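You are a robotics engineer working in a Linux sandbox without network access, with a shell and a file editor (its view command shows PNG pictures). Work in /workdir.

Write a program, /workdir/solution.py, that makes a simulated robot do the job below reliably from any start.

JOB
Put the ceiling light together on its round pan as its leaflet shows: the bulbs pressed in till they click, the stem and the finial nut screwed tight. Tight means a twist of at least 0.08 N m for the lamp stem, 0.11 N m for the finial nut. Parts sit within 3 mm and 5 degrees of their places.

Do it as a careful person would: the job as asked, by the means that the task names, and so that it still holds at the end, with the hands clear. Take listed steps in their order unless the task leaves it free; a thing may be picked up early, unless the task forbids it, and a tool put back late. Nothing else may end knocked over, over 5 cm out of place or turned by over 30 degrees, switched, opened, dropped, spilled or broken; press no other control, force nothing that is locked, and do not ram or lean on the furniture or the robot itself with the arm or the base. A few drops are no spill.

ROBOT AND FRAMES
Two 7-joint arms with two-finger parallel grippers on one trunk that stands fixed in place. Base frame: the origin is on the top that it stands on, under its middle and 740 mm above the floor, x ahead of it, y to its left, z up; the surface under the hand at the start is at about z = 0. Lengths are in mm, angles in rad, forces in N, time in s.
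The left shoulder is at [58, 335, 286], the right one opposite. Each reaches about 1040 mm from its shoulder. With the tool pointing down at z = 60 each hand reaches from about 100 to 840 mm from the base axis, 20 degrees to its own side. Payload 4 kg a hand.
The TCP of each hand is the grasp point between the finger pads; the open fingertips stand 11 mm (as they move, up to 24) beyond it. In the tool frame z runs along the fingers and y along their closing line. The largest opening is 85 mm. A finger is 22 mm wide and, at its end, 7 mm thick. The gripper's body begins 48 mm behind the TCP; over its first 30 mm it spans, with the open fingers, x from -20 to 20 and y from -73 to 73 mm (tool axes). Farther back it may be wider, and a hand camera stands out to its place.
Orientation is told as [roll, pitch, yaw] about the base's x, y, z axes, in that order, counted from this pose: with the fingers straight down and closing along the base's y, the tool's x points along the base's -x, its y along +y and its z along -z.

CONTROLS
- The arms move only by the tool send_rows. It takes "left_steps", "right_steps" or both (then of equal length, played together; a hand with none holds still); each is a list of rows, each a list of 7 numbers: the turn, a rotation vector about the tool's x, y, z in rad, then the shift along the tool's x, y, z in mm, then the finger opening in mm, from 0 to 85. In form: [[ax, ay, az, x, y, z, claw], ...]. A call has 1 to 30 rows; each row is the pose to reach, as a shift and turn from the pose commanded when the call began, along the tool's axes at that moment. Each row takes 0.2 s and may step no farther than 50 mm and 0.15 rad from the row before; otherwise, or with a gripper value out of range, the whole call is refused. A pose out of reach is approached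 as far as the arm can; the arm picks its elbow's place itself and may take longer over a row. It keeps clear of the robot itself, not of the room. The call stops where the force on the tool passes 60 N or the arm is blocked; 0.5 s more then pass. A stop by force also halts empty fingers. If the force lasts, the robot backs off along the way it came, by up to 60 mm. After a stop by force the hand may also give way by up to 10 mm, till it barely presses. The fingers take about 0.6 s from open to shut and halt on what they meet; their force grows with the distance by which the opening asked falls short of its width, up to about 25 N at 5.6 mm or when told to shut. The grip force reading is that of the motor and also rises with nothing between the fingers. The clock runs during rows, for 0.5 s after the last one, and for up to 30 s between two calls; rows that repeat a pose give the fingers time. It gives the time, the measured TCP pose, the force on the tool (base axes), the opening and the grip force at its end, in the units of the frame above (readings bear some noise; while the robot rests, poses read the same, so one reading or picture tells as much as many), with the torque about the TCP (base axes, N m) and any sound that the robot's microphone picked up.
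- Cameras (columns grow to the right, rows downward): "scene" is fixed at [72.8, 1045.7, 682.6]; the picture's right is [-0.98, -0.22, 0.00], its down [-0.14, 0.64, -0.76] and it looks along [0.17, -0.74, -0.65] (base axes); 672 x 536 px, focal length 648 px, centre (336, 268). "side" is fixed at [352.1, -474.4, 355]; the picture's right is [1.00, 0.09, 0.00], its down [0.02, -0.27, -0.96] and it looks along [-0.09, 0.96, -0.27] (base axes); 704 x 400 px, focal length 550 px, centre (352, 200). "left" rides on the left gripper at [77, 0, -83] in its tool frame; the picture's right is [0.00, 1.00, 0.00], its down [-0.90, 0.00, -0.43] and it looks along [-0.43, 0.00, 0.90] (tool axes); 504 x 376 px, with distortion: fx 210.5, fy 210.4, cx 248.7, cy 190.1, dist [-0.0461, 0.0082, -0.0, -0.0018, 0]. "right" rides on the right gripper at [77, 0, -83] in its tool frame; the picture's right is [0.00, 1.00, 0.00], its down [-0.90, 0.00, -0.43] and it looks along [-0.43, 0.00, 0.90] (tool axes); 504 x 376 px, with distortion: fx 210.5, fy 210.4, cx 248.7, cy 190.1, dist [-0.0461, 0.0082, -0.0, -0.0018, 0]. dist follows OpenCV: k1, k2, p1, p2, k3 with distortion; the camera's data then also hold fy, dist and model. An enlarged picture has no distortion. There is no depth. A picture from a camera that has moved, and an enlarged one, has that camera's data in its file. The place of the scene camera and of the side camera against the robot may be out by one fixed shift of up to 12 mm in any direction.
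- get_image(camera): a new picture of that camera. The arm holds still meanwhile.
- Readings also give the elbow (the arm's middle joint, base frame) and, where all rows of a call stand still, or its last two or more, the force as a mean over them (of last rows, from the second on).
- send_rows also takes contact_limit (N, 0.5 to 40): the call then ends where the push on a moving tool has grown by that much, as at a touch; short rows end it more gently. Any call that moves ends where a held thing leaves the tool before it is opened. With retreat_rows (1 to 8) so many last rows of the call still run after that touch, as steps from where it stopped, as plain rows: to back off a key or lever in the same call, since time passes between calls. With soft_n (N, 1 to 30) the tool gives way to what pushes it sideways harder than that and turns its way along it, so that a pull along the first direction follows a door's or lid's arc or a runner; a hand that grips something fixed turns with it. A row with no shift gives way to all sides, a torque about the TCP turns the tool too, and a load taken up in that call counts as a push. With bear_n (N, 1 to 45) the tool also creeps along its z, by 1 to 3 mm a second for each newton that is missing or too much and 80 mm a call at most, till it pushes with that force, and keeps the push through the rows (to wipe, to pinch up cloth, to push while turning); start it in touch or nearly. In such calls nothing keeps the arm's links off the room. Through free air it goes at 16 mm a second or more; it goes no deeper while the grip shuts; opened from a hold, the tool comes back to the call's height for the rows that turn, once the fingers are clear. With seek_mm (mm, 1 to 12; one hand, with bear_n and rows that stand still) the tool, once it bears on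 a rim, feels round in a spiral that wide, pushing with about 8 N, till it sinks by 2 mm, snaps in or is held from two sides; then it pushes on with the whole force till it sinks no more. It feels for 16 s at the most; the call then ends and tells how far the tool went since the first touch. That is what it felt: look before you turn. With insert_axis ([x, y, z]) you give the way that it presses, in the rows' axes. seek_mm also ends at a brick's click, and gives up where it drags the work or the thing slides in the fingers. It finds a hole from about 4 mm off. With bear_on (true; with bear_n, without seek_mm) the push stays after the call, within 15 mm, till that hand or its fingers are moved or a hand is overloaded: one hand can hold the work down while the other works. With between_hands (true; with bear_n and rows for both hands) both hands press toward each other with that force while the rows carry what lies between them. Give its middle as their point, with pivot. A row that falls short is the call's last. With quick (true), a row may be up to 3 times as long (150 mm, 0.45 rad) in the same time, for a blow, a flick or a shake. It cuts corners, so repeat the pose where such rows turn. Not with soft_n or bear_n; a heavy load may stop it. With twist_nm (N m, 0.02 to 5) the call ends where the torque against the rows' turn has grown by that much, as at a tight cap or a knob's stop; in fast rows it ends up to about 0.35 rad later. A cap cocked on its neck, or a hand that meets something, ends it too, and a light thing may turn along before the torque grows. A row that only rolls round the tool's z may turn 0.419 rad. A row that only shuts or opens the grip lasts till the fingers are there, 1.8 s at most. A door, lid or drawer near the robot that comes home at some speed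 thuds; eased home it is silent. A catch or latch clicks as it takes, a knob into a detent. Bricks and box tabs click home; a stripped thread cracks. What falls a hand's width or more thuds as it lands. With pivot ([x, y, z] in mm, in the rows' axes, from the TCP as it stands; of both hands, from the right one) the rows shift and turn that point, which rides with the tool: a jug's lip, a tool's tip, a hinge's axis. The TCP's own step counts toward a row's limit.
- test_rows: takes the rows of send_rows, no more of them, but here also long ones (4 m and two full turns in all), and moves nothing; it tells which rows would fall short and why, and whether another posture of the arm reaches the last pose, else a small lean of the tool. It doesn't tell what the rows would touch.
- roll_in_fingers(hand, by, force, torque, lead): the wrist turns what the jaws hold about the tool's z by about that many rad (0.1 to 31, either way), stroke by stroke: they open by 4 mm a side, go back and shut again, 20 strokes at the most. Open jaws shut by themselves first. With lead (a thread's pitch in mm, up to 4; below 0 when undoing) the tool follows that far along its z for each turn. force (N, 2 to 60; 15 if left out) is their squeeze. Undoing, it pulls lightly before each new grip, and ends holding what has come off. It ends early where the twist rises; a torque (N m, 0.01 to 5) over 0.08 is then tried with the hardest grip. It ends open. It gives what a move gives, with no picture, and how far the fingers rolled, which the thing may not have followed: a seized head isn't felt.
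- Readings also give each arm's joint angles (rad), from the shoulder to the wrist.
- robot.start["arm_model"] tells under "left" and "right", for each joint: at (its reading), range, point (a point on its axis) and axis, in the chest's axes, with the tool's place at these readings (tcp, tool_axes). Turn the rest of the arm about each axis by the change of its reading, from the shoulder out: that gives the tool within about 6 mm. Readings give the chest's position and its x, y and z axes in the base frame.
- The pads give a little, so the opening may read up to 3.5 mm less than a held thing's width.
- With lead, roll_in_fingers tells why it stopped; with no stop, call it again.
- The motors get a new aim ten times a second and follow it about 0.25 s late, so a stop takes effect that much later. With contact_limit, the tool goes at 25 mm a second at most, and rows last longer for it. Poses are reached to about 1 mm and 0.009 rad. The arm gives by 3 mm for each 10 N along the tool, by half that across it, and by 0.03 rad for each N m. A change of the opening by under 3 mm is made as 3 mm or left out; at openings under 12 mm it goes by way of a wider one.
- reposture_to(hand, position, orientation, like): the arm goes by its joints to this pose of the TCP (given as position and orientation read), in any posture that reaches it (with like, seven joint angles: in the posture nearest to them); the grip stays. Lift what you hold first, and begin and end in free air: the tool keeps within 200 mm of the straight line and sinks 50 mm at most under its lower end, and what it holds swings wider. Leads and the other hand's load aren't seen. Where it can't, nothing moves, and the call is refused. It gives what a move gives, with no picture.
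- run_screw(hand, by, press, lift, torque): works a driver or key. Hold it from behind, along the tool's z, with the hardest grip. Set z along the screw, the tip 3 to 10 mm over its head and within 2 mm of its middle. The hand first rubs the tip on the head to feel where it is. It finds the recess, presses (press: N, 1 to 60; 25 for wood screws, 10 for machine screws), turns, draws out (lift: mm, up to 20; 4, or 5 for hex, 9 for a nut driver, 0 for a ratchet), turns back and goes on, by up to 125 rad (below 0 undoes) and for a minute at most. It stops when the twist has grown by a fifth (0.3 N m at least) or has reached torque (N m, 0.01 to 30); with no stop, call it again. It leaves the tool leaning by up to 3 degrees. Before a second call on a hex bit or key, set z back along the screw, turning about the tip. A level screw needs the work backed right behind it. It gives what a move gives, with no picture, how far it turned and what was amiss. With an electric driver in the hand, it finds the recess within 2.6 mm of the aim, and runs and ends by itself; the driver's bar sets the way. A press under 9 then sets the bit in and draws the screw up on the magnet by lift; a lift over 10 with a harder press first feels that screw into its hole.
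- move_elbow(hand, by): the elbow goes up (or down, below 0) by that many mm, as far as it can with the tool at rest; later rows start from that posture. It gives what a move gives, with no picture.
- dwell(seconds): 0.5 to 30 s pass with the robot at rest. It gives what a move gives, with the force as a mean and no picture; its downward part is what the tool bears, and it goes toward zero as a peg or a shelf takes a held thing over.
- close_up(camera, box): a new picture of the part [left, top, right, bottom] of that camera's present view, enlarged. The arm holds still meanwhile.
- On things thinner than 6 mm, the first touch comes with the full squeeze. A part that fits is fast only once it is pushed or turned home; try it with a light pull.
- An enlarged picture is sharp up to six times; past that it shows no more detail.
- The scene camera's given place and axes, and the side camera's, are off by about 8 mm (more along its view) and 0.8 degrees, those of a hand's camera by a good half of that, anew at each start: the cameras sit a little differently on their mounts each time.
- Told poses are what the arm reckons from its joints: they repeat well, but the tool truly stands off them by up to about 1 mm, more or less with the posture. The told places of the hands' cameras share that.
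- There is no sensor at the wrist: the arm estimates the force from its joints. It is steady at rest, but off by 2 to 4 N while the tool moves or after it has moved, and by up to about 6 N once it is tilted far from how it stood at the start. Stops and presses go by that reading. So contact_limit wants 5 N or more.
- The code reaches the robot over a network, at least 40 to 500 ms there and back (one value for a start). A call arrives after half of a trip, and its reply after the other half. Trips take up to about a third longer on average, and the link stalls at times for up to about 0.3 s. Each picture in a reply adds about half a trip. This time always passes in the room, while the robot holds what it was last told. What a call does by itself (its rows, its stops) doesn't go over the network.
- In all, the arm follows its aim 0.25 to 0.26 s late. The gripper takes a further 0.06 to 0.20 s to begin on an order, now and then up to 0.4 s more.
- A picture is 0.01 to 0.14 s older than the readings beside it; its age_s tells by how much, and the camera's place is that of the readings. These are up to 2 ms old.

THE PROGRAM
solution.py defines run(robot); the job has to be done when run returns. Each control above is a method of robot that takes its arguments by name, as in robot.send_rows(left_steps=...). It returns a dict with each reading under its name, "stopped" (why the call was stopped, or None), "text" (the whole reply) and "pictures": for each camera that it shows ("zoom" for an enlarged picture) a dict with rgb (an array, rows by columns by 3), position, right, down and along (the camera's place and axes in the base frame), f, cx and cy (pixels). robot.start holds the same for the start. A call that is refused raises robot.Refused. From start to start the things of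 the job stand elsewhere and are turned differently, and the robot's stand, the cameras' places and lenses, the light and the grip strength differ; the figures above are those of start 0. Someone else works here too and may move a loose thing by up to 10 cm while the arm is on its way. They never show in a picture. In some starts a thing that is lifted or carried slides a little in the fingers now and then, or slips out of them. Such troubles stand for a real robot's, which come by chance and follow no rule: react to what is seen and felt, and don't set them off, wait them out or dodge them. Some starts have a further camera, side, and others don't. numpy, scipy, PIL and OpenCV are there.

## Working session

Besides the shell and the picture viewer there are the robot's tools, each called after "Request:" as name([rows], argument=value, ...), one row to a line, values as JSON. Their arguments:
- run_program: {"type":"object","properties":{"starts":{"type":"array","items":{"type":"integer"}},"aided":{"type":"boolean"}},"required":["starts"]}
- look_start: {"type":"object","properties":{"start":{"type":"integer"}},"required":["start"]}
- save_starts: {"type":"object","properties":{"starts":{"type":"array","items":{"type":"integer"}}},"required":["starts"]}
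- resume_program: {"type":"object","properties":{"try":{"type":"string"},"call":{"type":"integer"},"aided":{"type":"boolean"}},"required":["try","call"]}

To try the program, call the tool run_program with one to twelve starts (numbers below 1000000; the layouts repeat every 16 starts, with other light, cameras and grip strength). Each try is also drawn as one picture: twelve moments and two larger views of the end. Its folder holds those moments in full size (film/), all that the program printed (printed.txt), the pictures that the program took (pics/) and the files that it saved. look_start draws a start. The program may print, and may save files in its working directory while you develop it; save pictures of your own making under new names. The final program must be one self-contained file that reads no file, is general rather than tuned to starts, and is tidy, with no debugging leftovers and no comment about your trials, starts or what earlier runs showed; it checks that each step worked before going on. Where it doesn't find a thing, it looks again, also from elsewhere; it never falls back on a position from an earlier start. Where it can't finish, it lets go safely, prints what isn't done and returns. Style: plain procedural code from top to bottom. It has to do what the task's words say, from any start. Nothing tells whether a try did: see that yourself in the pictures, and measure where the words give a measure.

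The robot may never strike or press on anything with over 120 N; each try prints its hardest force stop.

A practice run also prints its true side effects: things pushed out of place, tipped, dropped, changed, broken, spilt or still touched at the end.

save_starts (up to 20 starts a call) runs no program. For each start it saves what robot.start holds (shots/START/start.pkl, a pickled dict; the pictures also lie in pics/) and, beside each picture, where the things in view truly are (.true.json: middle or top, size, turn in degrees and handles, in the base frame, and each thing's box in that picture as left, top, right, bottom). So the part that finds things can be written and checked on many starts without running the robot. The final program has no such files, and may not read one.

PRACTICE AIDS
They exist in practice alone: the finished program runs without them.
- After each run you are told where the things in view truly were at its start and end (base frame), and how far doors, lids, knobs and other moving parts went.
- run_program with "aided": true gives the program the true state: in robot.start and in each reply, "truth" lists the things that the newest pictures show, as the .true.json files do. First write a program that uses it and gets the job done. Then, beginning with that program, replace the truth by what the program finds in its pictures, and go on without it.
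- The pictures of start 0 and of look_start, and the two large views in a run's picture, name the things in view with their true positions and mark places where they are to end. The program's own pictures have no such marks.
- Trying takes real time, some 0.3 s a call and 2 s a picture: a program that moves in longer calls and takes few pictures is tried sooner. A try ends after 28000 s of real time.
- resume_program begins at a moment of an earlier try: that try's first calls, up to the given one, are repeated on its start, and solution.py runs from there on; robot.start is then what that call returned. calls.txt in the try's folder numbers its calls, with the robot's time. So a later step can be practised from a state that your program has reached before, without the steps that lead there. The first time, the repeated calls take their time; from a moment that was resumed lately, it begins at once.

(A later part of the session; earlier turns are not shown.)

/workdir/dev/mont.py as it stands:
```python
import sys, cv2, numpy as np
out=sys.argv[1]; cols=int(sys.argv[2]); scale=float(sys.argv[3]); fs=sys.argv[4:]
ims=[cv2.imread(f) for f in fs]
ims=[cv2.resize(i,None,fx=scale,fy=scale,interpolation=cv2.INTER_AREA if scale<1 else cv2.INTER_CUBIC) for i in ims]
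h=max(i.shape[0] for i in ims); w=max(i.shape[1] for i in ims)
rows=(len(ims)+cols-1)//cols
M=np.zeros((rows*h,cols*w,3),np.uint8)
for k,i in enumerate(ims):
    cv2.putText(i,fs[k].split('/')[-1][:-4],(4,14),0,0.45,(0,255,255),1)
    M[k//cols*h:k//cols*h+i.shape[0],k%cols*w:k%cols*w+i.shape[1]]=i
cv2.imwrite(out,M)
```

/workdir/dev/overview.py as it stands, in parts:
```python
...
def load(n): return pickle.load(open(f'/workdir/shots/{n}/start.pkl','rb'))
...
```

Request:
run_program(starts=[0], aided=true)

```text
start 0: the program ran to its end; ended at 63 s after 69 calls; force stops 0; side effects: none; picture: runs/005_start0/film.png
truly, at the start (base frame, mm): lamp pan middle [238.0, 350.0, 15.0], turned -96.0 degrees; reflector middle [143.0, 122.0, 20.0], turned 164.0 degrees; dome shade middle [174.0, 603.0, 59.0], turned 10.0 degrees; trim ring middle [421.0, 505.0, 4.0], turned -91.0 degrees; light bulb middle [417.0, 504.0, 19.0], turned 83.0 degrees; light bulb middle [521.0, 134.0, 11.0], turned -31.0 degrees; light bulb middle [296.0, 121.0, 11.0], turned -180.0 degrees; lamp stem middle [419.0, 375.0, 68.0], turned -105.0 degrees; finial nut middle [480.0, 286.0, 13.0], turned 6.0 degrees; sign post middle [355.0, -20.0, 47.0], turned -90.0 degrees; zero tile middle [359.0, -108.0, 38.0], turned -90.0 degrees; ball cap middle [270.0, -25.0, 18.0], turned -90.0 degrees; nine tile middle [359.0, -160.0, 38.0], turned -90.0 degrees; bulb block middle [420.0, 210.0, 9.0], turned -90.0 degrees; five tile middle [359.0, -212.0, 38.0], turned -90.0 degrees; leaflet middle [613.0, 404.0, 133.0], turned -89.0 degrees
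truly, at the end (base frame, mm): lamp pan middle [238.0, 350.0, 15.0], turned -96.0 degrees; reflector middle [143.0, 122.0, 20.0], turned 164.0 degrees; dome shade middle [174.0, 603.0, 59.0], turned 10.0 degrees; trim ring middle [421.0, 505.0, 4.0], turned -91.0 degrees; light bulb middle [417.0, 504.0, 19.0], turned 83.0 degrees; light bulb middle [521.0, 134.0, 11.0], turned -31.0 degrees; light bulb middle [296.0, 121.0, 11.0], turned -180.0 degrees; lamp stem middle [419.0, 375.0, 68.0], turned -105.0 degrees; finial nut middle [480.0, 286.0, 13.0], turned 6.0 degrees; sign post middle [355.0, -20.0, 47.0], turned -90.0 degrees; ball cap middle [270.0, -25.0, 18.0], turned -90.0 degrees; zero tile middle [359.0, -108.0, 38.0], turned -90.0 degrees; nine tile middle [359.0, -160.0, 38.0], turned -90.0 degrees; bulb block middle [420.0, 210.0, 9.0], turned -90.0 degrees; dollar tile middle [359.0, -264.0, 38.0], turned -90.0 degrees; tile rack middle [360.0, -290.0, 8.0], turned -90.0 degrees
14 rad)'}
move [230. 330. 170.] right [229.4, 329.8, 170.0] [-0.004, 0.0, -1.044] w 85.1 g 0.0 F [-0.9, 0.9, 1.9] T [-0.1, -0.21, -0.18] q7 0.456 None 24.0 
move [230. 330. 170.] right [229.9, 330.2, 169.6] [0.002, 0.005, -0.347] w 85.1 g 0.1 F [-0.4, 1.7, 1.0] T [-0.1, -0.13, -0.13] q7 1.148 None 26.0 
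move [230. 310. 200.] right [230.1, 310.0, 199.5] [0.0, 0.265, -1.047] w 85.1 g 0.0 F [1.0, 0.4, 1.5] T [-0.14, 0.15, -0.06] q7 0.236 None 28.2 
move [230. 300. 120.] right [230.1, 300.1, 119.9] [-0.005, 0.004, -1.918] w 85.1 g 0.1 F [0.2, 0.9, 1.5] T [0.07, 0.12, -0.02] q7 -0.599 None 30.6 
move [230. 300. 120.] right [229.2, 300.3, 119.9] [-0.003, 0.0, -2.789] w 85.1 g 0.0 F [0.4, 0.5, 1.7] T [-0.05, 0.0, -0.07] q7 -1.468 None 33.0 
move [230. 300. 150.] right [229.7, 300.4, 135.0] [0.03, 0.174, -3.135] w 85.1 g 0.0 F [0.0, 0.7, 1.0] T [-0.04, 0.03, -0.12] q7 -1.862 None 34.7 {'right hand out of reach, approached as far as the arm can': 'row 4 (row 4: the arm would meet the other arm; short by 5.0 mm and 0.122 rad)'}
move [300. 150. 200.] right [299.7, 149.5, 199.5] [0.0, -0.002, 1.571] w 85.1 g 0.0 F [1.1, 0.9, 1.5] T [-0.1, 0.16, -0.23] q7 -3.06 None 38.2 
move [300. 120. 110.] right [300.0, 120.2, 109.0] [0.0, -0.002, 1.574] w 85.1 g 0.1 F [0.4, 1.2, 0.5] T [-0.14, -0.06, -0.02] q7 -3.058 None 39.5 
move [300. 130. 110.] right [300.2, 129.8, 109.7] [0.0, -0.002, 3.14] w 85.1 g 0.0 F [0.2, 0.6, 1.1] T [-0.16, -0.15, -0.2] q7 -1.651 None 42.8 
move [170. 122. 150.] right [169.4, 122.0, 150.0] [-0.002, 0.002, 3.14] w 85.1 g 0.0 F [1.7, 1.3, 0.7] T [-0.05, 0.19, -0.21] q7 -1.902 None 44.5 
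move [170. 122. 150.] right [169.9, 122.3, 149.8] [-0.002, 0.002, -1.567] w 85.1 g 0.1 F [0.9, 0.4, 1.0] T [-0.07, 0.12, 0.04] q7 -0.545 None 47.9 
move [330. 100. 250.] right [330.0, 100.0, 249.8] [-0.005, -0.002, 2.965] w 85.1 g 0.1 F [0.3, 1.1, 1.2] T [-0.1, -0.04, -0.1] q7 -1.62 None 51.5 
move [330. 100. 250.] right [329.4, 99.7, 249.6] [-0.002, -0.002, 0.698] w 85.1 g 0.1 F [0.7, 1.7, 0.6] T [-0.22, 0.19, -0.2] q7 -3.063 None 56.0 
move [330.   0. 150.] right [329.8, -0.1, 149.6] [0.007, -0.002, 0.084] w 85.1 g 0.0 F [-0.1, 0.5, 0.6] T [0.01, 0.07, -0.12] q7 -3.06 None 58.0 
move [330.   0. 150.] right [330.9, -0.3, 149.3] [0.006, -0.005, 1.663] w 85.1 g 0.1 F [0.1, 1.5, 1.8] T [-0.23, -0.12, -0.1] q7 -1.733 None 61.2 
move [330.   0. 150.] right [330.6, -0.2, 149.4] [0.004, -0.005, 1.662] w 20.8 g 0.1 F [0.2, 1.5, 1.5] T [-0.17, -0.02, -0.06] q7 -1.737 None 63.0
```

```bash
cd /workdir/runs/005_start0; head -12 printed.txt | cut -c1-330; python3 ../../dev/mont.py /workdir/view/a.png 3 0.9 f85_full.png f85_a.png f85_l.png f40_a.png f0_a.png f85_r.png g0.png g2.png g3.png; python3 ../../dev/mont.py /workdir/view/b.png 3 0.9 c1.png c3.png d3.png c7.png d7.png bulb0.png bulb1.png refl0.png refl0z.png
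```

```text
move [400. 640. 330.] left [399.9, 640.5, 330.6] [0.002, -0.004, -0.353] w 85.1 g 0.1 F [0.0, -0.3, -0.6] T [0.07, -0.02, -0.04] q7 -1.916 None 1.2 
move [330. 100. 250.] right [329.7, 100.3, 250.0] [0.0, 0.0, 0.347] w 85.1 g 0.0 F [-0.2, 0.9, 0.5] T [0.0, -0.18, -0.03] q7 2.424 None 2.4 
move [330. 100. 250.] right [329.9, 100.1, 250.3] [0.002, 0.002, 0.345] w 85.1 g 0.1 F [-0.1, 1.0, 0.7] T [-0.04, -0.15, 0.0] q7 2.424 None 3.7 
move [330. 100. 250.] right [329.9, 100.1, 250.2] [0.002, 0.002, 0.345] w 40.9 g 0.0 F [-0.2, 1.0, 0.8] T [-0.03, -0.15, -0.02] q7 2.424 None 6.0 
move [330. 100. 250.] right [329.9, 100.1, 250.2] [0.002, 0.002, 0.345] w 0.0 g 15.7 F [-0.1, 0.9, 0.8] T [-0.04, -0.16, -0.02] q7 2.424 None 8.4 
move [330. 100. 250.] right [329.9, 100.1, 250.2] [0.002, 0.002, 0.345] w 85.1 g 0.1 F [-0.2, 0.9, 0.8] T [0.0, -0.18, -0.04] q7 2.424 None 11.1 
move [230. 320. 170.] right [236.2, 306.2, 174.8] [0.0, -0.002, 1.658] w 85.1 g 0.1 F [1.6, 0.3, 1.4] T [-0.01, 0.18, 0.01] q7 3.063 None 15.5 {'right hand out of reach, approached as far as the arm can': 'row 10 (row 10: joint 7 at its end (1 is at the shoulder); short by 16.0 mm and 0.087 rad)'}
move [230. 330. 170.] right [236.2, 306.2, 175.1] [0.0, -0.002, 1.658] w 85.1 g 0.0 F [1.6, 0.3, 1.5] T [-0.01, 0.17, 0.01] q7 3.063 None 16.7 {'right hand out of reach, approached as far as the arm can': 'row 1 (row 1: joint 7 at its end (1 is at the shoulder); short by 4.0 mm and 0.14 rad)'}
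move [230. 330. 170.] right [236.7, 305.1, 174.3] [0.0, -0.002, 1.658] w 85.1 g 0.0 F [1.6, 0.7, 1.4] T [-0.1, 0.15, 0.02] q7 3.06 None 17.8 {'right hand out of reach, approached as far as the arm can': 'row 1 (row 1: joint 7 at its end (1 is at the shoulder); short by 3.0 mm and 0.122 rad)'}
move [230. 330. 170.] right [237.9, 304.2, 174.6] [0.0, -0.002, 1.658] w 85.1 g 0.1 F [1.0, 1.0, 1.5] T [-0.14, 0.04, -0.09] q7 3.06 None 19.0 {'right hand out of reach, approached as far as the arm can': 'row 1 (row 1: joint 7 at its end (1 is at the shoulder); short by 2.0 mm and 0.14 rad)'}
move [230. 330. 170.] right [229.4, 329.8, 170.0] [-0.004, 0.0, -1.044] w 85.1 g 0.0 F [-0.9, 0.9, 1.9] T [-0.1, -0.21, -0.18] q7 0.456 None 24.0 
move [230. 330. 170.] right [229.9, 330.2, 169.6] [0.002, 0.005, -0.347] w 85.1 g 0.1 F [-0.4, 1.7, 1.0] T [-0.1, -0.13, -0.13] q7 1.148 None 26.0 
```

View /workdir/view/a.png

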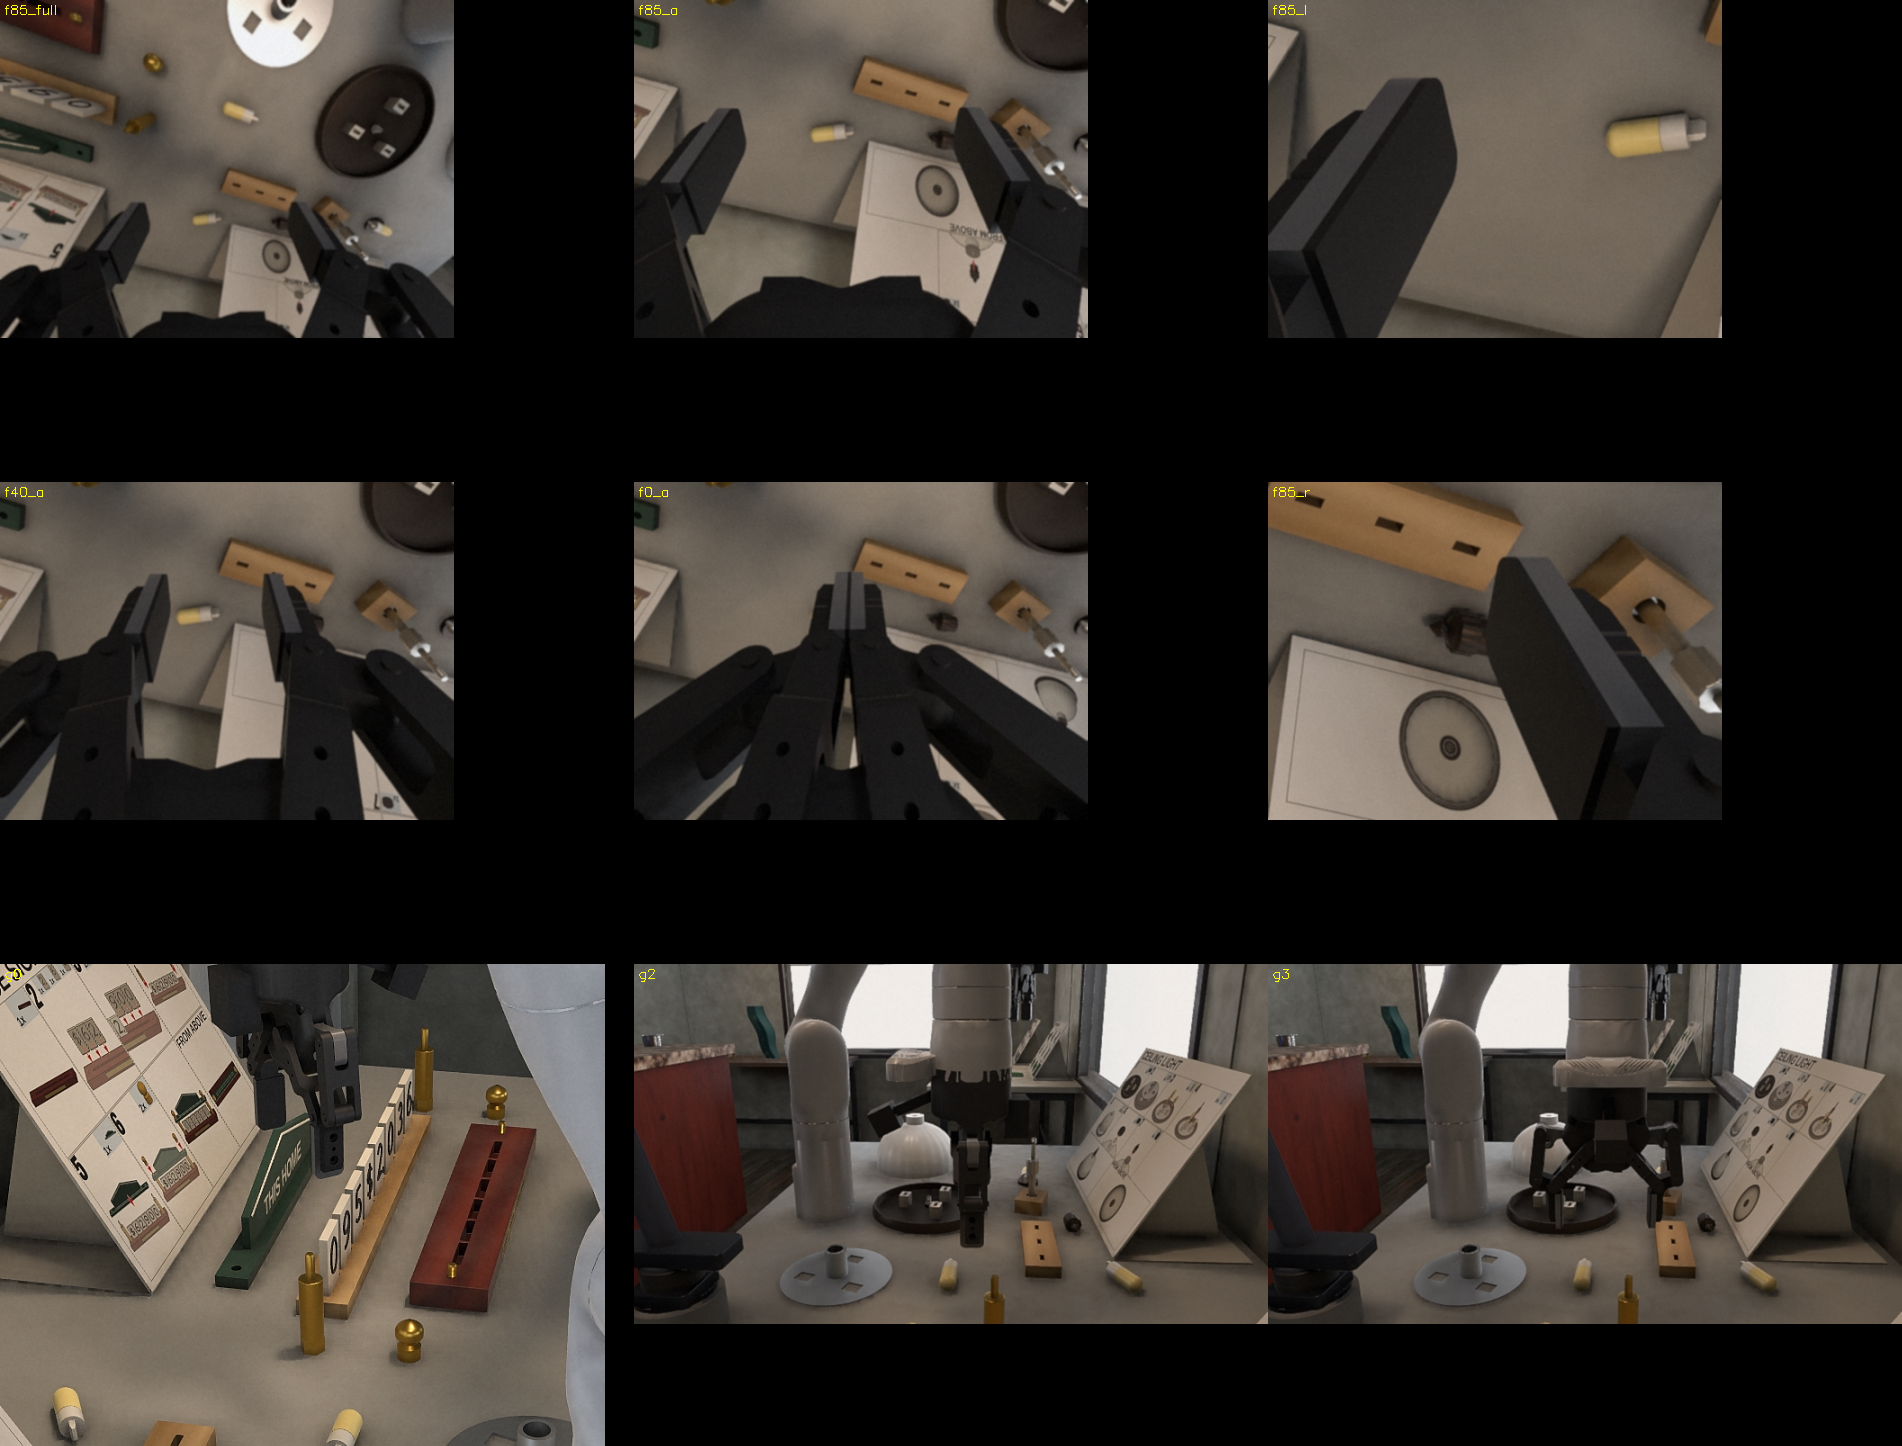

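View /workdir/view/b.png

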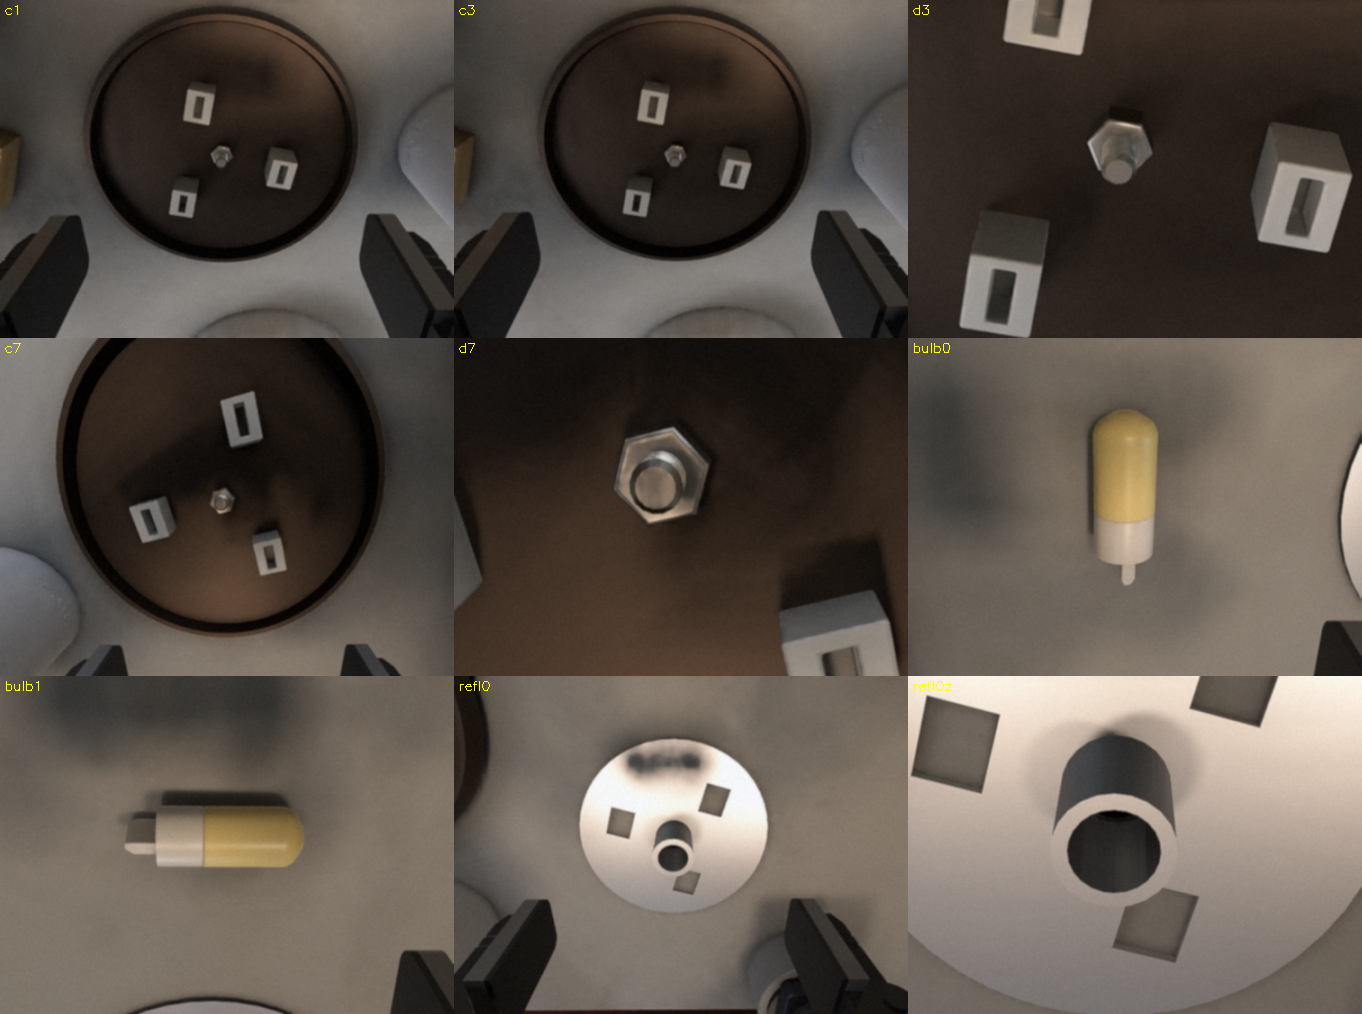

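```bash
cd /workdir; cat > dev/vis.py <<'E'
import numpy as np, cv2, pickle
from scipy.spatial.transform import Rotation as Rot
from scipy import ndimage as ndi
from scipy.optimize import least_squares
R0 = np.diag([-1., 1, -1])
def loadlog(run): return {e['name']: e for e in pickle.load(open(f'/workdir/runs/{run}/log.pkl', 'rb'))}
def view(p, fix=np.zeros(6)):
    A = np.array([p['right'], p['down'], p['along']]); u, _, vt = np.linalg.svd(A); A = u @ vt
    return dict(o=p['position'] + A.T @ fix[:3], A=Rot.from_rotvec(fix[3:] / 100).as_matrix() @ A, f=p['f'], c=np.array([p['cx'], p['cy']]), rgb=p['rgb'])
def project(v, P):
    q = (np.asarray(P, float) - v['o']) @ v['A'].T
    return v['c'] + v['f'] * q[..., :2] / q[..., 2:] - 0.5
def ray(v, u):
    u = np.asarray(u, float) + 0.5
    d = np.concatenate([(u - v['c']) / v['f'], np.ones(u.shape[:-1] + (1,))], -1) @ v['A']
    return d
def on_plane(v, u, z):
    d = ray(v, u); return v['o'] + d * ((z - v['o'][2]) / d[..., 2:])
def toolpose(e, h):
    s = e['state']; return np.array(s[h + '_position']), Rot.from_euler('xyz', s[h + '_orientation']).as_matrix() @ R0
def rect(c, ex, ey, a, b, n=6, trim=0.75):
    t = np.linspace(-trim, trim, n)[:, None]; P = []; T = []
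    for u, v, la, lb in ((ex, ey, a, b), (ey, -ex, b, a), (-ex, -ey, a, b), (-ey, ex, b, a)):
        P.append(c + u * la / 2 + v * t * lb / 2); T.append(np.tile(v, (n, 1)))
    return np.vstack(P), np.vstack(T)
def circle(c, r, n=36, ex=np.array([1., 0, 0]), ey=np.array([0, 1., 0])):
    a = np.arange(n)[:, None] * 2 * np.pi / n
    return c + r * (np.cos(a) * ex + np.sin(a) * ey), -np.sin(a) * ex + np.cos(a) * ey
def find_edges(v, P, T, sign, reach):
    u = project(v, P); t = project(v, P + 0.1 * T) - u; t /= np.linalg.norm(t, axis=1)[:, None]
    n = np.stack([-t[:, 1], t[:, 0]], 1)
    s = np.arange(-reach - 1, reach + 1.01, 0.5)
    g = ndi.gaussian_filter(v['rgb'].astype(np.float32).mean(2), 0.7)
    prof = 0
    for k in (-1.5, 0, 1.5):
        q = u[:, None] + s[None, :, None] * n[:, None] + k * t[:, None]
        prof = prof + ndi.map_coordinates(g, [q[..., 1], q[..., 0]], order=1, cval=np.nan) / 3
    d = prof[:, 2:] - prof[:, :-2]; s = s[1:-1]
    sign = np.broadcast_to(sign, len(P))[:, None]
    d = np.nan_to_num(np.where(sign == 0, abs(d), d * sign))
    i = 1 + d[:, 1:-1].argmax(1); k = np.arange(len(P))
    a, b, c = d[k, i - 1], d[k, i], d[k, i + 1]
    off = s[i] + 0.5 * np.clip(0.5 * (a - c) / np.minimum(a - 2 * b + c, -1e-6), -1, 1)
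    ok = (b > 2.5) & (b >= a) & (b >= c) & np.isfinite(prof).all(1)
    return u + off[:, None] * n, n, ok
def draw(v, P, name=None, col=(255, 0, 0), k=2, im=None):
    if im is None: im = cv2.resize(v['rgb'], None, fx=k, fy=k, interpolation=cv2.INTER_CUBIC)
    for u in project(v, P): 
        if np.isfinite(u).all() and abs(u).max() < 5000: cv2.circle(im, tuple(np.round((u + .5) * k - .5).astype(int)), 1, col, -1)
    if name: cv2.imwrite(name, im[..., ::-1])
    return im
E
cat > dev/cal1.py <<'E'
from vis import *
L = loadlog('005_start0')
names = ['c0', 'c4', 'c5', 'c6', 'c7', 'c8', 'c9', 'd0', 'd4', 'd5', 'd6']
def pan(x):
    cx, cy, yaw, r, a, b, c, d, z = x
    ex = np.array([np.cos(yaw), np.sin(yaw), 0]); ey = np.array([-ex[1], ex[0], 0])
    P = []; T = []; sg = []
    for k in range(3):
        an = np.pi / 2 + k * 2 * np.pi / 3
        C = np.array([cx, cy, z]) + r * (np.cos(an) * ex + np.sin(an) * ey)
        for aa, bb, s in ((a, b, -1), (c, d, 1)):
            p, t = rect(C, ex, ey, aa, bb); P.append(p); T.append(t); sg += [s] * len(p)
    return np.vstack(P), np.vstack(T), np.array(sg)
x0 = np.array([238, 350, np.radians(-96), 44, 21, 17, 14, 5.5, 30])
v = view(L['c7']['pic']); print(L['c7']['pic'].keys())
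print(on_plane(v, np.array([[268, 90], [168, 202], [299, 238], [247, 180]]), 30))
x = np.r_[x0, np.zeros(6)]
# coarse: blobs
def blobs(v):
    g = v['rgb'].mean(2); m = ndi.binary_fill_holes(g > 100); lab, n = ndi.label(m)
    return np.array([ndi.center_of_mass(lab == i)[::-1] for i in range(1, n + 1) if 200 < (lab == i).sum() < 4000])
obs = {n: blobs(view(L[n]['pic'])) for n in names if n[0] == 'c'}
def res0(x):
    out = []
    for n, B in obs.items():
        C = pan(np.r_[x[:4], x0[4:]])[0].reshape(3, -1, 3).mean(1); u = project(view(L[n]['pic'], x[4:]), C)
        for q in u:
            d = B - q; out += list(d[np.linalg.norm(d, axis=1).argmin()])
    return np.r_[out, x[4:] / 3]
s = least_squares(res0, np.r_[x0[:4], np.zeros(6)], loss='soft_l1'); print(s.x, np.abs(s.fun).mean())
x[:4] = s.x[:4]; x[9:] = s.x[4:]
for reach in (8, 5, 3, 2):
    E = {}
    for n in names:
        P, T, sg = pan(x[:9]); E[n] = find_edges(view(L[n]['pic'], x[9:]), P, T, sg, reach * (2 if n[0] == 'd' else 1))
    def res(x, split=False):
        P = pan(x[:9])[0]; out = []
        for n in names:
            q, nn, ok = E[n]; out.append((((project(view(L[n]['pic'], x[9:]), P) - q) * nn).sum(1))[ok] * (0.4 if n[0] == 'd' else 1))
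        return out if split else np.concatenate(out + [[(x[8] - 30) * 10]])
    s = least_squares(res, x, loss='cauchy', f_scale=0.5); x = s.x
    print(np.round(x, 3), np.degrees(x[2]), np.median(abs(s.fun)), len(s.fun))
print([round(np.median(abs(r)), 2) for r in res(x, True)])
np.save('/workdir/dev/fix0.npy', x[9:])
im = [draw(view(L[n]['pic'], x[9:]), pan(x[:9])[0], k=1) for n in ('c7', 'd4')]
cv2.imwrite('/workdir/view/a.png', np.hstack(im)[..., ::-1])
E
cd dev; python3 cal1.py
```

```text
dict_keys(['position', 'right', 'down', 'along', 'f', 'cx', 'cy', 'age_s', 'rgb'])
[[261.79552247 391.38829711  30.        ]
 [194.58156053 361.40804218  30.        ]
 [254.17987881 319.22416889  30.        ]
 [238.16193495 357.64817702  30.        ]]
[ 2.38249413e+02  3.50258315e+02 -6.44697306e-01  4.28132267e+01
  2.30030421e+00  3.92669373e+00  5.16858665e+00 -1.82262883e-01
 -3.59691883e-01 -1.22773873e+00] 0.6019059806505346
[ 2.37972e+02  3.50162e+02 -6.35000e-01  4.26990e+01  2.09260e+01
  1.87280e+01  7.34700e+00  1.14040e+01  2.99990e+01  3.09600e+00
  3.16200e+00  5.44900e+00  1.20000e-02 -1.55000e-01 -1.67000e-01] -36.35807943786995 2.03296931211033 1095
[ 2.38119e+02  3.50045e+02 -6.38000e-01  4.25770e+01  2.10170e+01
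  1.84860e+01  7.32700e+00  1.36500e+01  2.99940e+01  2.67800e+00
  2.51200e+00  6.26800e+00  2.34000e-01 -2.38000e-01 -5.57000e-01] -36.56133819291275 2.042079970174485 1071
[ 2.38096e+02  3.50153e+02 -6.37000e-01  4.27010e+01  2.11320e+01
  1.84280e+01  7.65400e+00  1.37320e+01  2.99980e+01  2.46300e+00
  2.44300e+00  5.71000e+00  3.01000e-01 -3.41000e-01 -4.43000e-01] -36.4930893976218 1.076373440801843 745
[ 2.38100e+02  3.50136e+02 -6.38000e-01  4.26870e+01  2.11080e+01
  1.84460e+01  7.72800e+00  1.37570e+01  2.99990e+01  2.36300e+00
  2.56900e+00  5.78500e+00  2.50000e-01 -3.71000e-01 -5.61000e-01] -36.55341037040948 0.5485665258142157 574
[np.float64(0.81), np.float64(0.58), np.float64(0.44), np.float64(0.6), np.float64(0.78), np.float64(0.54), np.float64(0.6), np.float64(0.31), np.float64(0.31), np.float64(0.21), np.float64(0.46)]
```

View /workdir/view/a.png

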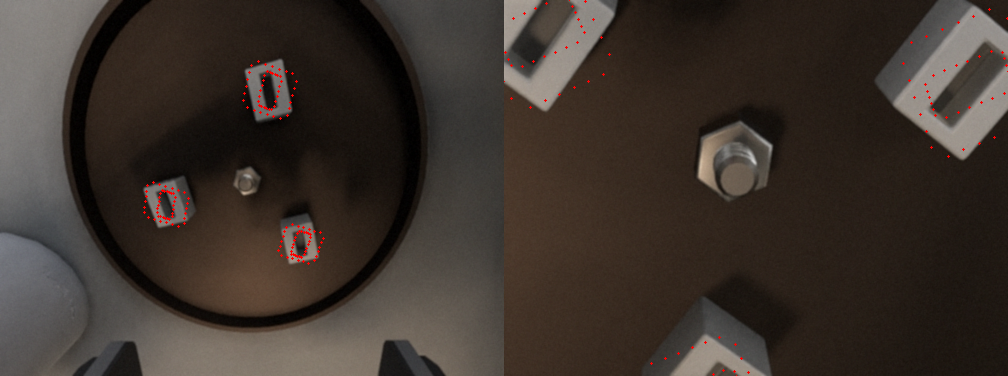

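```bash
cd /workdir/dev; sed -i 's/an = np.pi \/ 2 + k/an = -np.pi \/ 2 + k/; s/^x = np.r_\[x0/np.set_printoptions(suppress=True, linewidth=200)\nx = np.r_[x0/' cal1.py; python3 cal1.py
```

```text
dict_keys(['position', 'right', 'down', 'along', 'f', 'cx', 'cy', 'age_s', 'rgb'])
[[261.79552247 391.38829711  30.        ]
 [194.58156053 361.40804218  30.        ]
 [254.17987881 319.22416889  30.        ]
 [238.16193495 357.64817702  30.        ]]
[238.24941734 350.25831266  -1.691895    42.81322603   2.30030969   3.92670328   5.16859099  -0.18226666  -0.35968829  -1.22775211] 0.6019060669493713
[238.151 350.319  -1.685  42.863  21.149  17.119  14.661   5.525  29.195   2.916   2.719   5.527   0.082  -0.173  -0.549] -96.5398173434571 0.20185785263473277 1361
[238.147 350.321  -1.685  42.863  21.148  17.118  14.69    5.525  29.189   2.902   2.703   5.521   0.088  -0.18   -0.536] -96.52866529696239 0.19211957107859534 1380
[238.138 350.326  -1.684  42.869  21.143  17.117  14.705   5.527  29.158   2.916   2.662   5.526   0.1    -0.177  -0.505] -96.51064960425543 0.19363761182285796 1399
[238.134 350.325  -1.684  42.868  21.14   17.114  14.705   5.529  29.153   2.917   2.644   5.536   0.107  -0.177  -0.493] -96.50546020161565 0.19349486830164056 1405
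[np.float64(0.14), np.float64(0.18), np.float64(0.15), np.float64(0.18), np.float64(0.29), np.float64(0.21), np.float64(0.23), np.float64(0.17), np.float64(0.36), np.float64(0.23), np.float64(0.21)]
```

View /workdir/view/a.png

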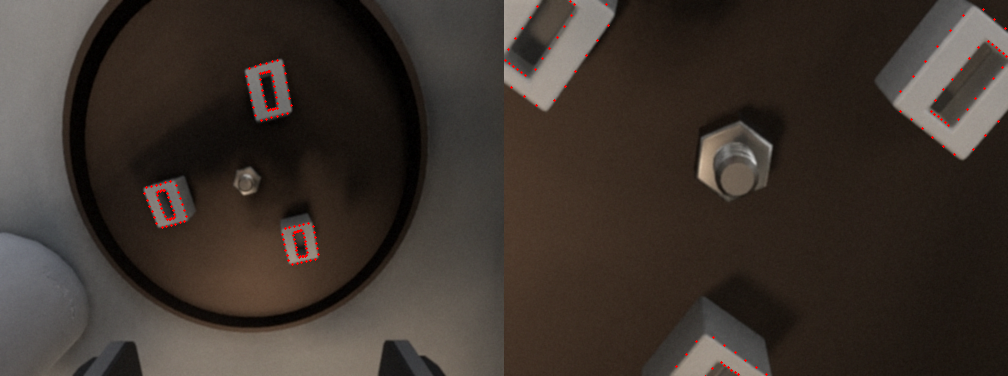

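```bash
cd /workdir; mkdir -p src
cat > src/a_head.py <<'E'
"""Puts the ceiling light together: reflector, three bulbs, stem, dome shade, trim ring, finial nut."""
import cv2
import numpy as np
from scipy import ndimage as ndi
from scipy.optimize import least_squares
from scipy.spatial.transform import Rotation

HANDS = ("left", "right")
OTHER = {"left": "right", "right": "left"}
SIDE = {"left": 1.0, "right": -1.0}
EX, EY, EZ = np.eye(3)
DOWN = np.diag([-1.0, 1.0, -1.0])
WRIST = 309.5
CAMERA_AT = np.array([77.0, 0.0, -83.0])
CAMERA_AXES = np.array([[0.0, 1.0, 0.0], [-0.9027, 0.0, -0.4303], [-0.4303, 0.0, 0.9027]])

NOW = {}      # the newest readings
AIM = {}      # hand -> pose last commanded
CLAW = {}     # hand -> opening last commanded
MOUNT = {}    # hand -> measured error of its camera's mount


class Trouble(Exception):
    """A step went wrong."""

E
cat > src/b_motion.py <<'E'

# ---------------------------------------------------------------- geometry

def vec(*values):
    return np.array(values, float)


def norm(v):
    return np.linalg.norm(v, axis=-1)


def unit(v):
    return v / np.maximum(norm(v), 1e-9)[..., None]


def wrap(angle, period=2 * np.pi):
    return (angle + period / 2) % period - period / 2


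def heading(v):
    return np.arctan2(v[1], v[0])


def level(angle):
    return vec(np.cos(angle), np.sin(angle), 0)


def turn(rotvec):
    return Rotation.from_rotvec(rotvec).as_matrix()


def rotvec(matrix):
    return Rotation.from_matrix(matrix).as_rotvec()


def swing(a, b):
    """The shortest rotation vector that takes direction a to direction b."""
    axis = np.cross(a, b)
    return unit(axis) * np.arctan2(norm(axis), a @ b)


def frame(origin, axes=np.eye(3)):
    pose = np.eye(4)
    pose[:3, :3], pose[:3, 3] = axes, origin
    return pose


def apply(pose, points):
    return points @ pose[:3, :3].T + pose[:3, 3]


def inverse(pose):
    return np.linalg.inv(pose)


def shifted(pose, shift):
    return frame(pose[:3, 3] + shift, pose[:3, :3])


def backed(pose, distance):
    return shifted(pose, -distance * pose[:3, 2])


def at_height(pose, z):
    return shifted(pose, EZ * (z - pose[2, 3]))


def pointing_down(position, side, lean=0.0):
    """Tool pose with the camera on the given side (a heading); lean tips the wrist toward that side."""
    return frame(position, turn(EZ * (side + np.pi)) @ DOWN @ turn(-EY * lean))


# ---------------------------------------------------------------- moving the arms

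def shoulder(hand):
    return vec(60, 330 * SIDE[hand], 286)


def told(hand):
    axes = Rotation.from_euler("xyz", NOW[hand + "_orientation"]).as_matrix() @ DOWN
    return frame(NOW[hand + "_position"], axes)


def opening(hand):
    return NOW[hand + "_width"]


def force(hand):
    return vec(*NOW[hand + "_ft_force"])


def take_readings(reply):
    NOW.clear()
    NOW.update(reply)
    return reply


def lean_and_twist(hand, pose):
    """The tool's lean from plumb, and its turn from where the camera faces away from the shoulder."""
    lean = swing(-EZ, pose[:3, 2])
    side = heading(turn(-lean) @ pose[:3, 0])
    return lean, wrap(side - heading(pose[:3, 3] - shoulder(hand)))


def straight(a, b, step=45.0):
    """Poses from a to b, one row apart."""
    shift, spin = b[:3, 3] - a[:3, 3], rotvec(b[:3, :3] @ a[:3, :3].T)
    count = int(max(1, np.ceil(norm(shift) / step), np.ceil(norm(spin) / 0.14)))
    return [frame(a[:3, 3] + shift * k / count, turn(spin * k / count) @ a[:3, :3]) for k in range(1, count + 1)]


def across(hand, a, b):
    """Poses from a to b that keep off the robot's columns and turn the way the wrist can."""
    (lean_a, twist_a), (lean_b, twist_b) = lean_and_twist(hand, a), lean_and_twist(hand, b)
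    count = int(2 + max(norm(b[:3, 3] - a[:3, 3]) / 40, (abs(twist_b - twist_a) + norm(lean_b - lean_a)) / 0.13))
    poses = []
    for s in np.arange(1, count + 1) / count:
        position = a[:3, 3] + s * (b[:3, 3] - a[:3, 3])
        for column in (shoulder(hand)[:2], np.zeros(2)):
            ends = [min(260, norm(end[:2, 3] - column)) for end in (a, b)]
            room = min(260, ends[0] + 400 * s, ends[1] + 400 * (1 - s))
            position[:2] = column + unit(position[:2] - column) * max(room, norm(position[:2] - column))
        side = heading(position - shoulder(hand)) + twist_a + s * (twist_b - twist_a)
        poses.append(frame(position, turn(lean_a + s * (lean_b - lean_a)) @ pointing_down(position, side)[:3, :3]))
    return poses


def rows_for(hand, poses):
    steps = [inverse(AIM[hand]) @ pose for pose in poses]
    return [[*map(float, rotvec(step[:3, :3])), *map(float, step[:3, 3]), float(CLAW[hand])] for step in steps]


def play(robot, hand, poses, **options):
    """Runs the hand through the poses; returns why it stopped early, or None."""
    fine = [AIM[hand]]
    for pose in poses:
        fine += straight(fine[-1], pose, 49.0)
    for first in range(1, len(fine), 30):
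        part = fine[first:first + 30]
        reply = take_readings(robot.send_rows(**{hand + "_steps": rows_for(hand, part)}, **options))
        short = next((key for key in reply if "out of reach" in key), None)
        AIM[hand] = told(hand) if reply["stopped"] or short or "bear_n" in options else part[-1]
        if reply["stopped"] or short:
            return reply["stopped"] or reply[short]
    return None


def move(robot, hand, *poses):
    """A move through free air."""
    stopped = play(robot, hand, poses)
    if stopped:
        raise Trouble(f"the {hand} arm stopped on its way: {stopped}")


def set_claw(robot, hand, width):
    CLAW[hand] = width
    play(robot, hand, [AIM[hand]] * 2)
    return opening(hand)

E
cat > src/c_vision.py <<'E'

# ---------------------------------------------------------------- pictures

def camera_view(picture, mount):
    """A picture's camera with the error of its mount (three shifts, three turns in 0.01 rad) taken out."""
    left, _, right = np.linalg.svd(np.array([picture["right"], picture["down"], picture["along"]]))
    axes = left @ right
    return {"origin": picture["position"] + mount[:3] @ axes, "axes": turn(mount[3:] / 100) @ axes,
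            "f": picture["f"], "centre": vec(picture["cx"], picture["cy"]) - 0.5}


def project(view, points):
    seen = (points - view["origin"]) @ view["axes"].T
    return view["centre"] + view["f"] * seen[..., :2] / np.maximum(seen[..., 2:], 1.0)


def on_plane(view, pixels, z):
    flat = (pixels - view["centre"]) / view["f"]
    ray = np.concatenate([flat, np.ones_like(flat[..., :1])], -1) @ view["axes"]
    return view["origin"] + ray * (z - view["origin"][2]) / np.minimum(ray[..., 2:], -1e-3)


def picture_of(robot, hand, box):
    picture = robot.close_up(camera=hand, box=[float(edge) for edge in box])["pictures"]["zoom"]
    colour = cv2.GaussianBlur(picture["rgb"].astype(np.float32), (0, 0), 0.7)
    return dict(camera_view(picture, MOUNT[hand]), colour=colour, picture=picture, tool=told(hand), hand=hand)


def look(robot, hand, point, span):
    """An enlarged picture that shows at least span mm around the point."""
    seen = CAMERA_AXES @ (apply(inverse(told(hand)), point) - CAMERA_AT) - MOUNT[hand][:3]
    size = vec(504, 376)
    half = size / 2 * np.clip(210 * span / max(seen[2], 1) / 376, 1 / 6, 1)
    flat = seen[:2] / max(seen[2], 1)
    middle = np.clip(vec(249, 190) + 210 * flat * (1 - 0.04 * min(flat @ flat, 2)), half, size - half)
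    return picture_of(robot, hand, [*(middle - half), *(middle + half)])

E
cat > exp/dbg.py <<'E'

import pickle, time
LOG = []
_play = play
def show(tag, h, r):
    extra = {k: v for k, v in r.items() if not k.startswith(('left_', 'right_', 'chest', 'truth', 'pictures', 'text', 'stopped', 'left joints', 'right joints')) and k != 't'}
    print('  ', r['t'], tag, h[0], r[h + '_position'], r[h + '_orientation'], 'w', r[h + '_width'], 'g', r[h + '_gripper_force'], 'F', r[h + '_ft_force'], 'Tz', r[h + '_ft_torque'][2], 'q', np.round(r[h + '_joint angles'], 1).tolist()[2:], r['stopped'] or '', extra or '')
def play(robot, hand, poses, **options):
    out = _play(robot, hand, poses, **options)
    show('play%s' % (options or ''), hand, NOW)
    return out
def keep(name, v):
    LOG.append(dict(name=name, pic=v['picture'], tool=v['tool'], hand=v['hand'], mount=MOUNT[v['hand']].copy(), tools={h: told(h) for h in HANDS}, widths={h: opening(h) for h in HANDS}))
    cv2.imwrite(name + '.png', v['picture']['rgb'][..., ::-1]); return v
def done():
    pickle.dump(LOG, open('log.pkl', 'wb'))
def truth(robot, name, cam='scene'):
    r = robot.get_image(camera=cam)['truth']
    r = r['things'] if isinstance(r, dict) else r
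    return [t for t in r if t['name'] == name]
def begin(robot):
    take_readings(robot.start if 't' in robot.start else robot.dwell(seconds=0.5))
    for h in HANDS:
        AIM[h] = told(h); CLAW[h] = 85 if NOW[h + '_gripper_force'] < 3 else 0; MOUNT[h] = np.zeros(6)
def go(robot, h, pose, z=240):
    a = at_height(AIM[h], max(z, AIM[h][2, 3])); b = at_height(pose, max(z, pose[2, 3]))
    move(robot, h, a, *across(h, a, b), pose)
def park(robot, h):
    go(robot, h, pointing_down(vec(300, 620 * SIDE[h], 330), 0.8 * SIDE[h]))
def scene_zoom(robot, cam, P, span, name):
    c = robot.get_image(camera=cam)['pictures'][cam]; v = camera_view(c, np.zeros(6)); u = project(v, np.array(P, float))
    size = vec(*c['rgb'].shape[1::-1]); half = size / 2 * min(1, c['f'] * span / norm(np.array(P) - v['origin']) / size[1]); u = np.clip(u, half, size - half)
    p = robot.close_up(camera=cam, box=[float(b) for b in [*(u - half), *(u + half)]])['pictures']['zoom']
    cv2.imwrite(name + '.png', p['rgb'][..., ::-1]); LOG.append(dict(name=name, pic=p, tools={h: told(h) for h in HANDS}))
E
cat > exp/e3.py <<'E'
def run(robot):
    begin(robot)
    pan = truth(robot, 'lamp pan')[0]; print(pan); c = vec(*pan['centre'][:2], 29)
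    for h in HANDS: park(robot, h)
    for h in HANDS:
        go(robot, h, pointing_down(vec(300, 250 * SIDE[h], 330), 0.0))
        keep(h + '_full', picture_of(robot, h, [0, 0, 504, 376]))
        keep(h + '_fl', picture_of(robot, h, [85, 210, 219, 310]))
        keep(h + '_fr', picture_of(robot, h, [285, 210, 419, 310]))
        keep(h + '_palm', picture_of(robot, h, [140, 210, 364, 376]))
        out = heading(c - shoulder(h))
        for i, (a, z, lean) in enumerate([(-2.2, 110, 0), (-1.1, 200, 0), (0, 110, 0), (0, 150, 0.4), (1.1, 110, 0), (2.2, 200, 0), (1.5, 130, -0.3)]):
            go(robot, h, pointing_down(vec(c[0], c[1], z), out + a, lean), 110)
            keep(h + '_c%d' % i, look(robot, h, c, 130))
        park(robot, h)
    done()
E
cat > build.py <<'E'
import sys, glob
parts = sorted(glob.glob('/workdir/src/*.py')) + ['/workdir/' + a for a in sys.argv[1:]]
open('/workdir/solution.py', 'w').write(''.join(open(p).read() for p in parts))
import py_compile; py_compile.compile('/workdir/solution.py', cfile='/tmp/x.pyc', doraise=True)
E
python3 build.py exp/dbg.py exp/e3.py
```

```text
(no output)
```

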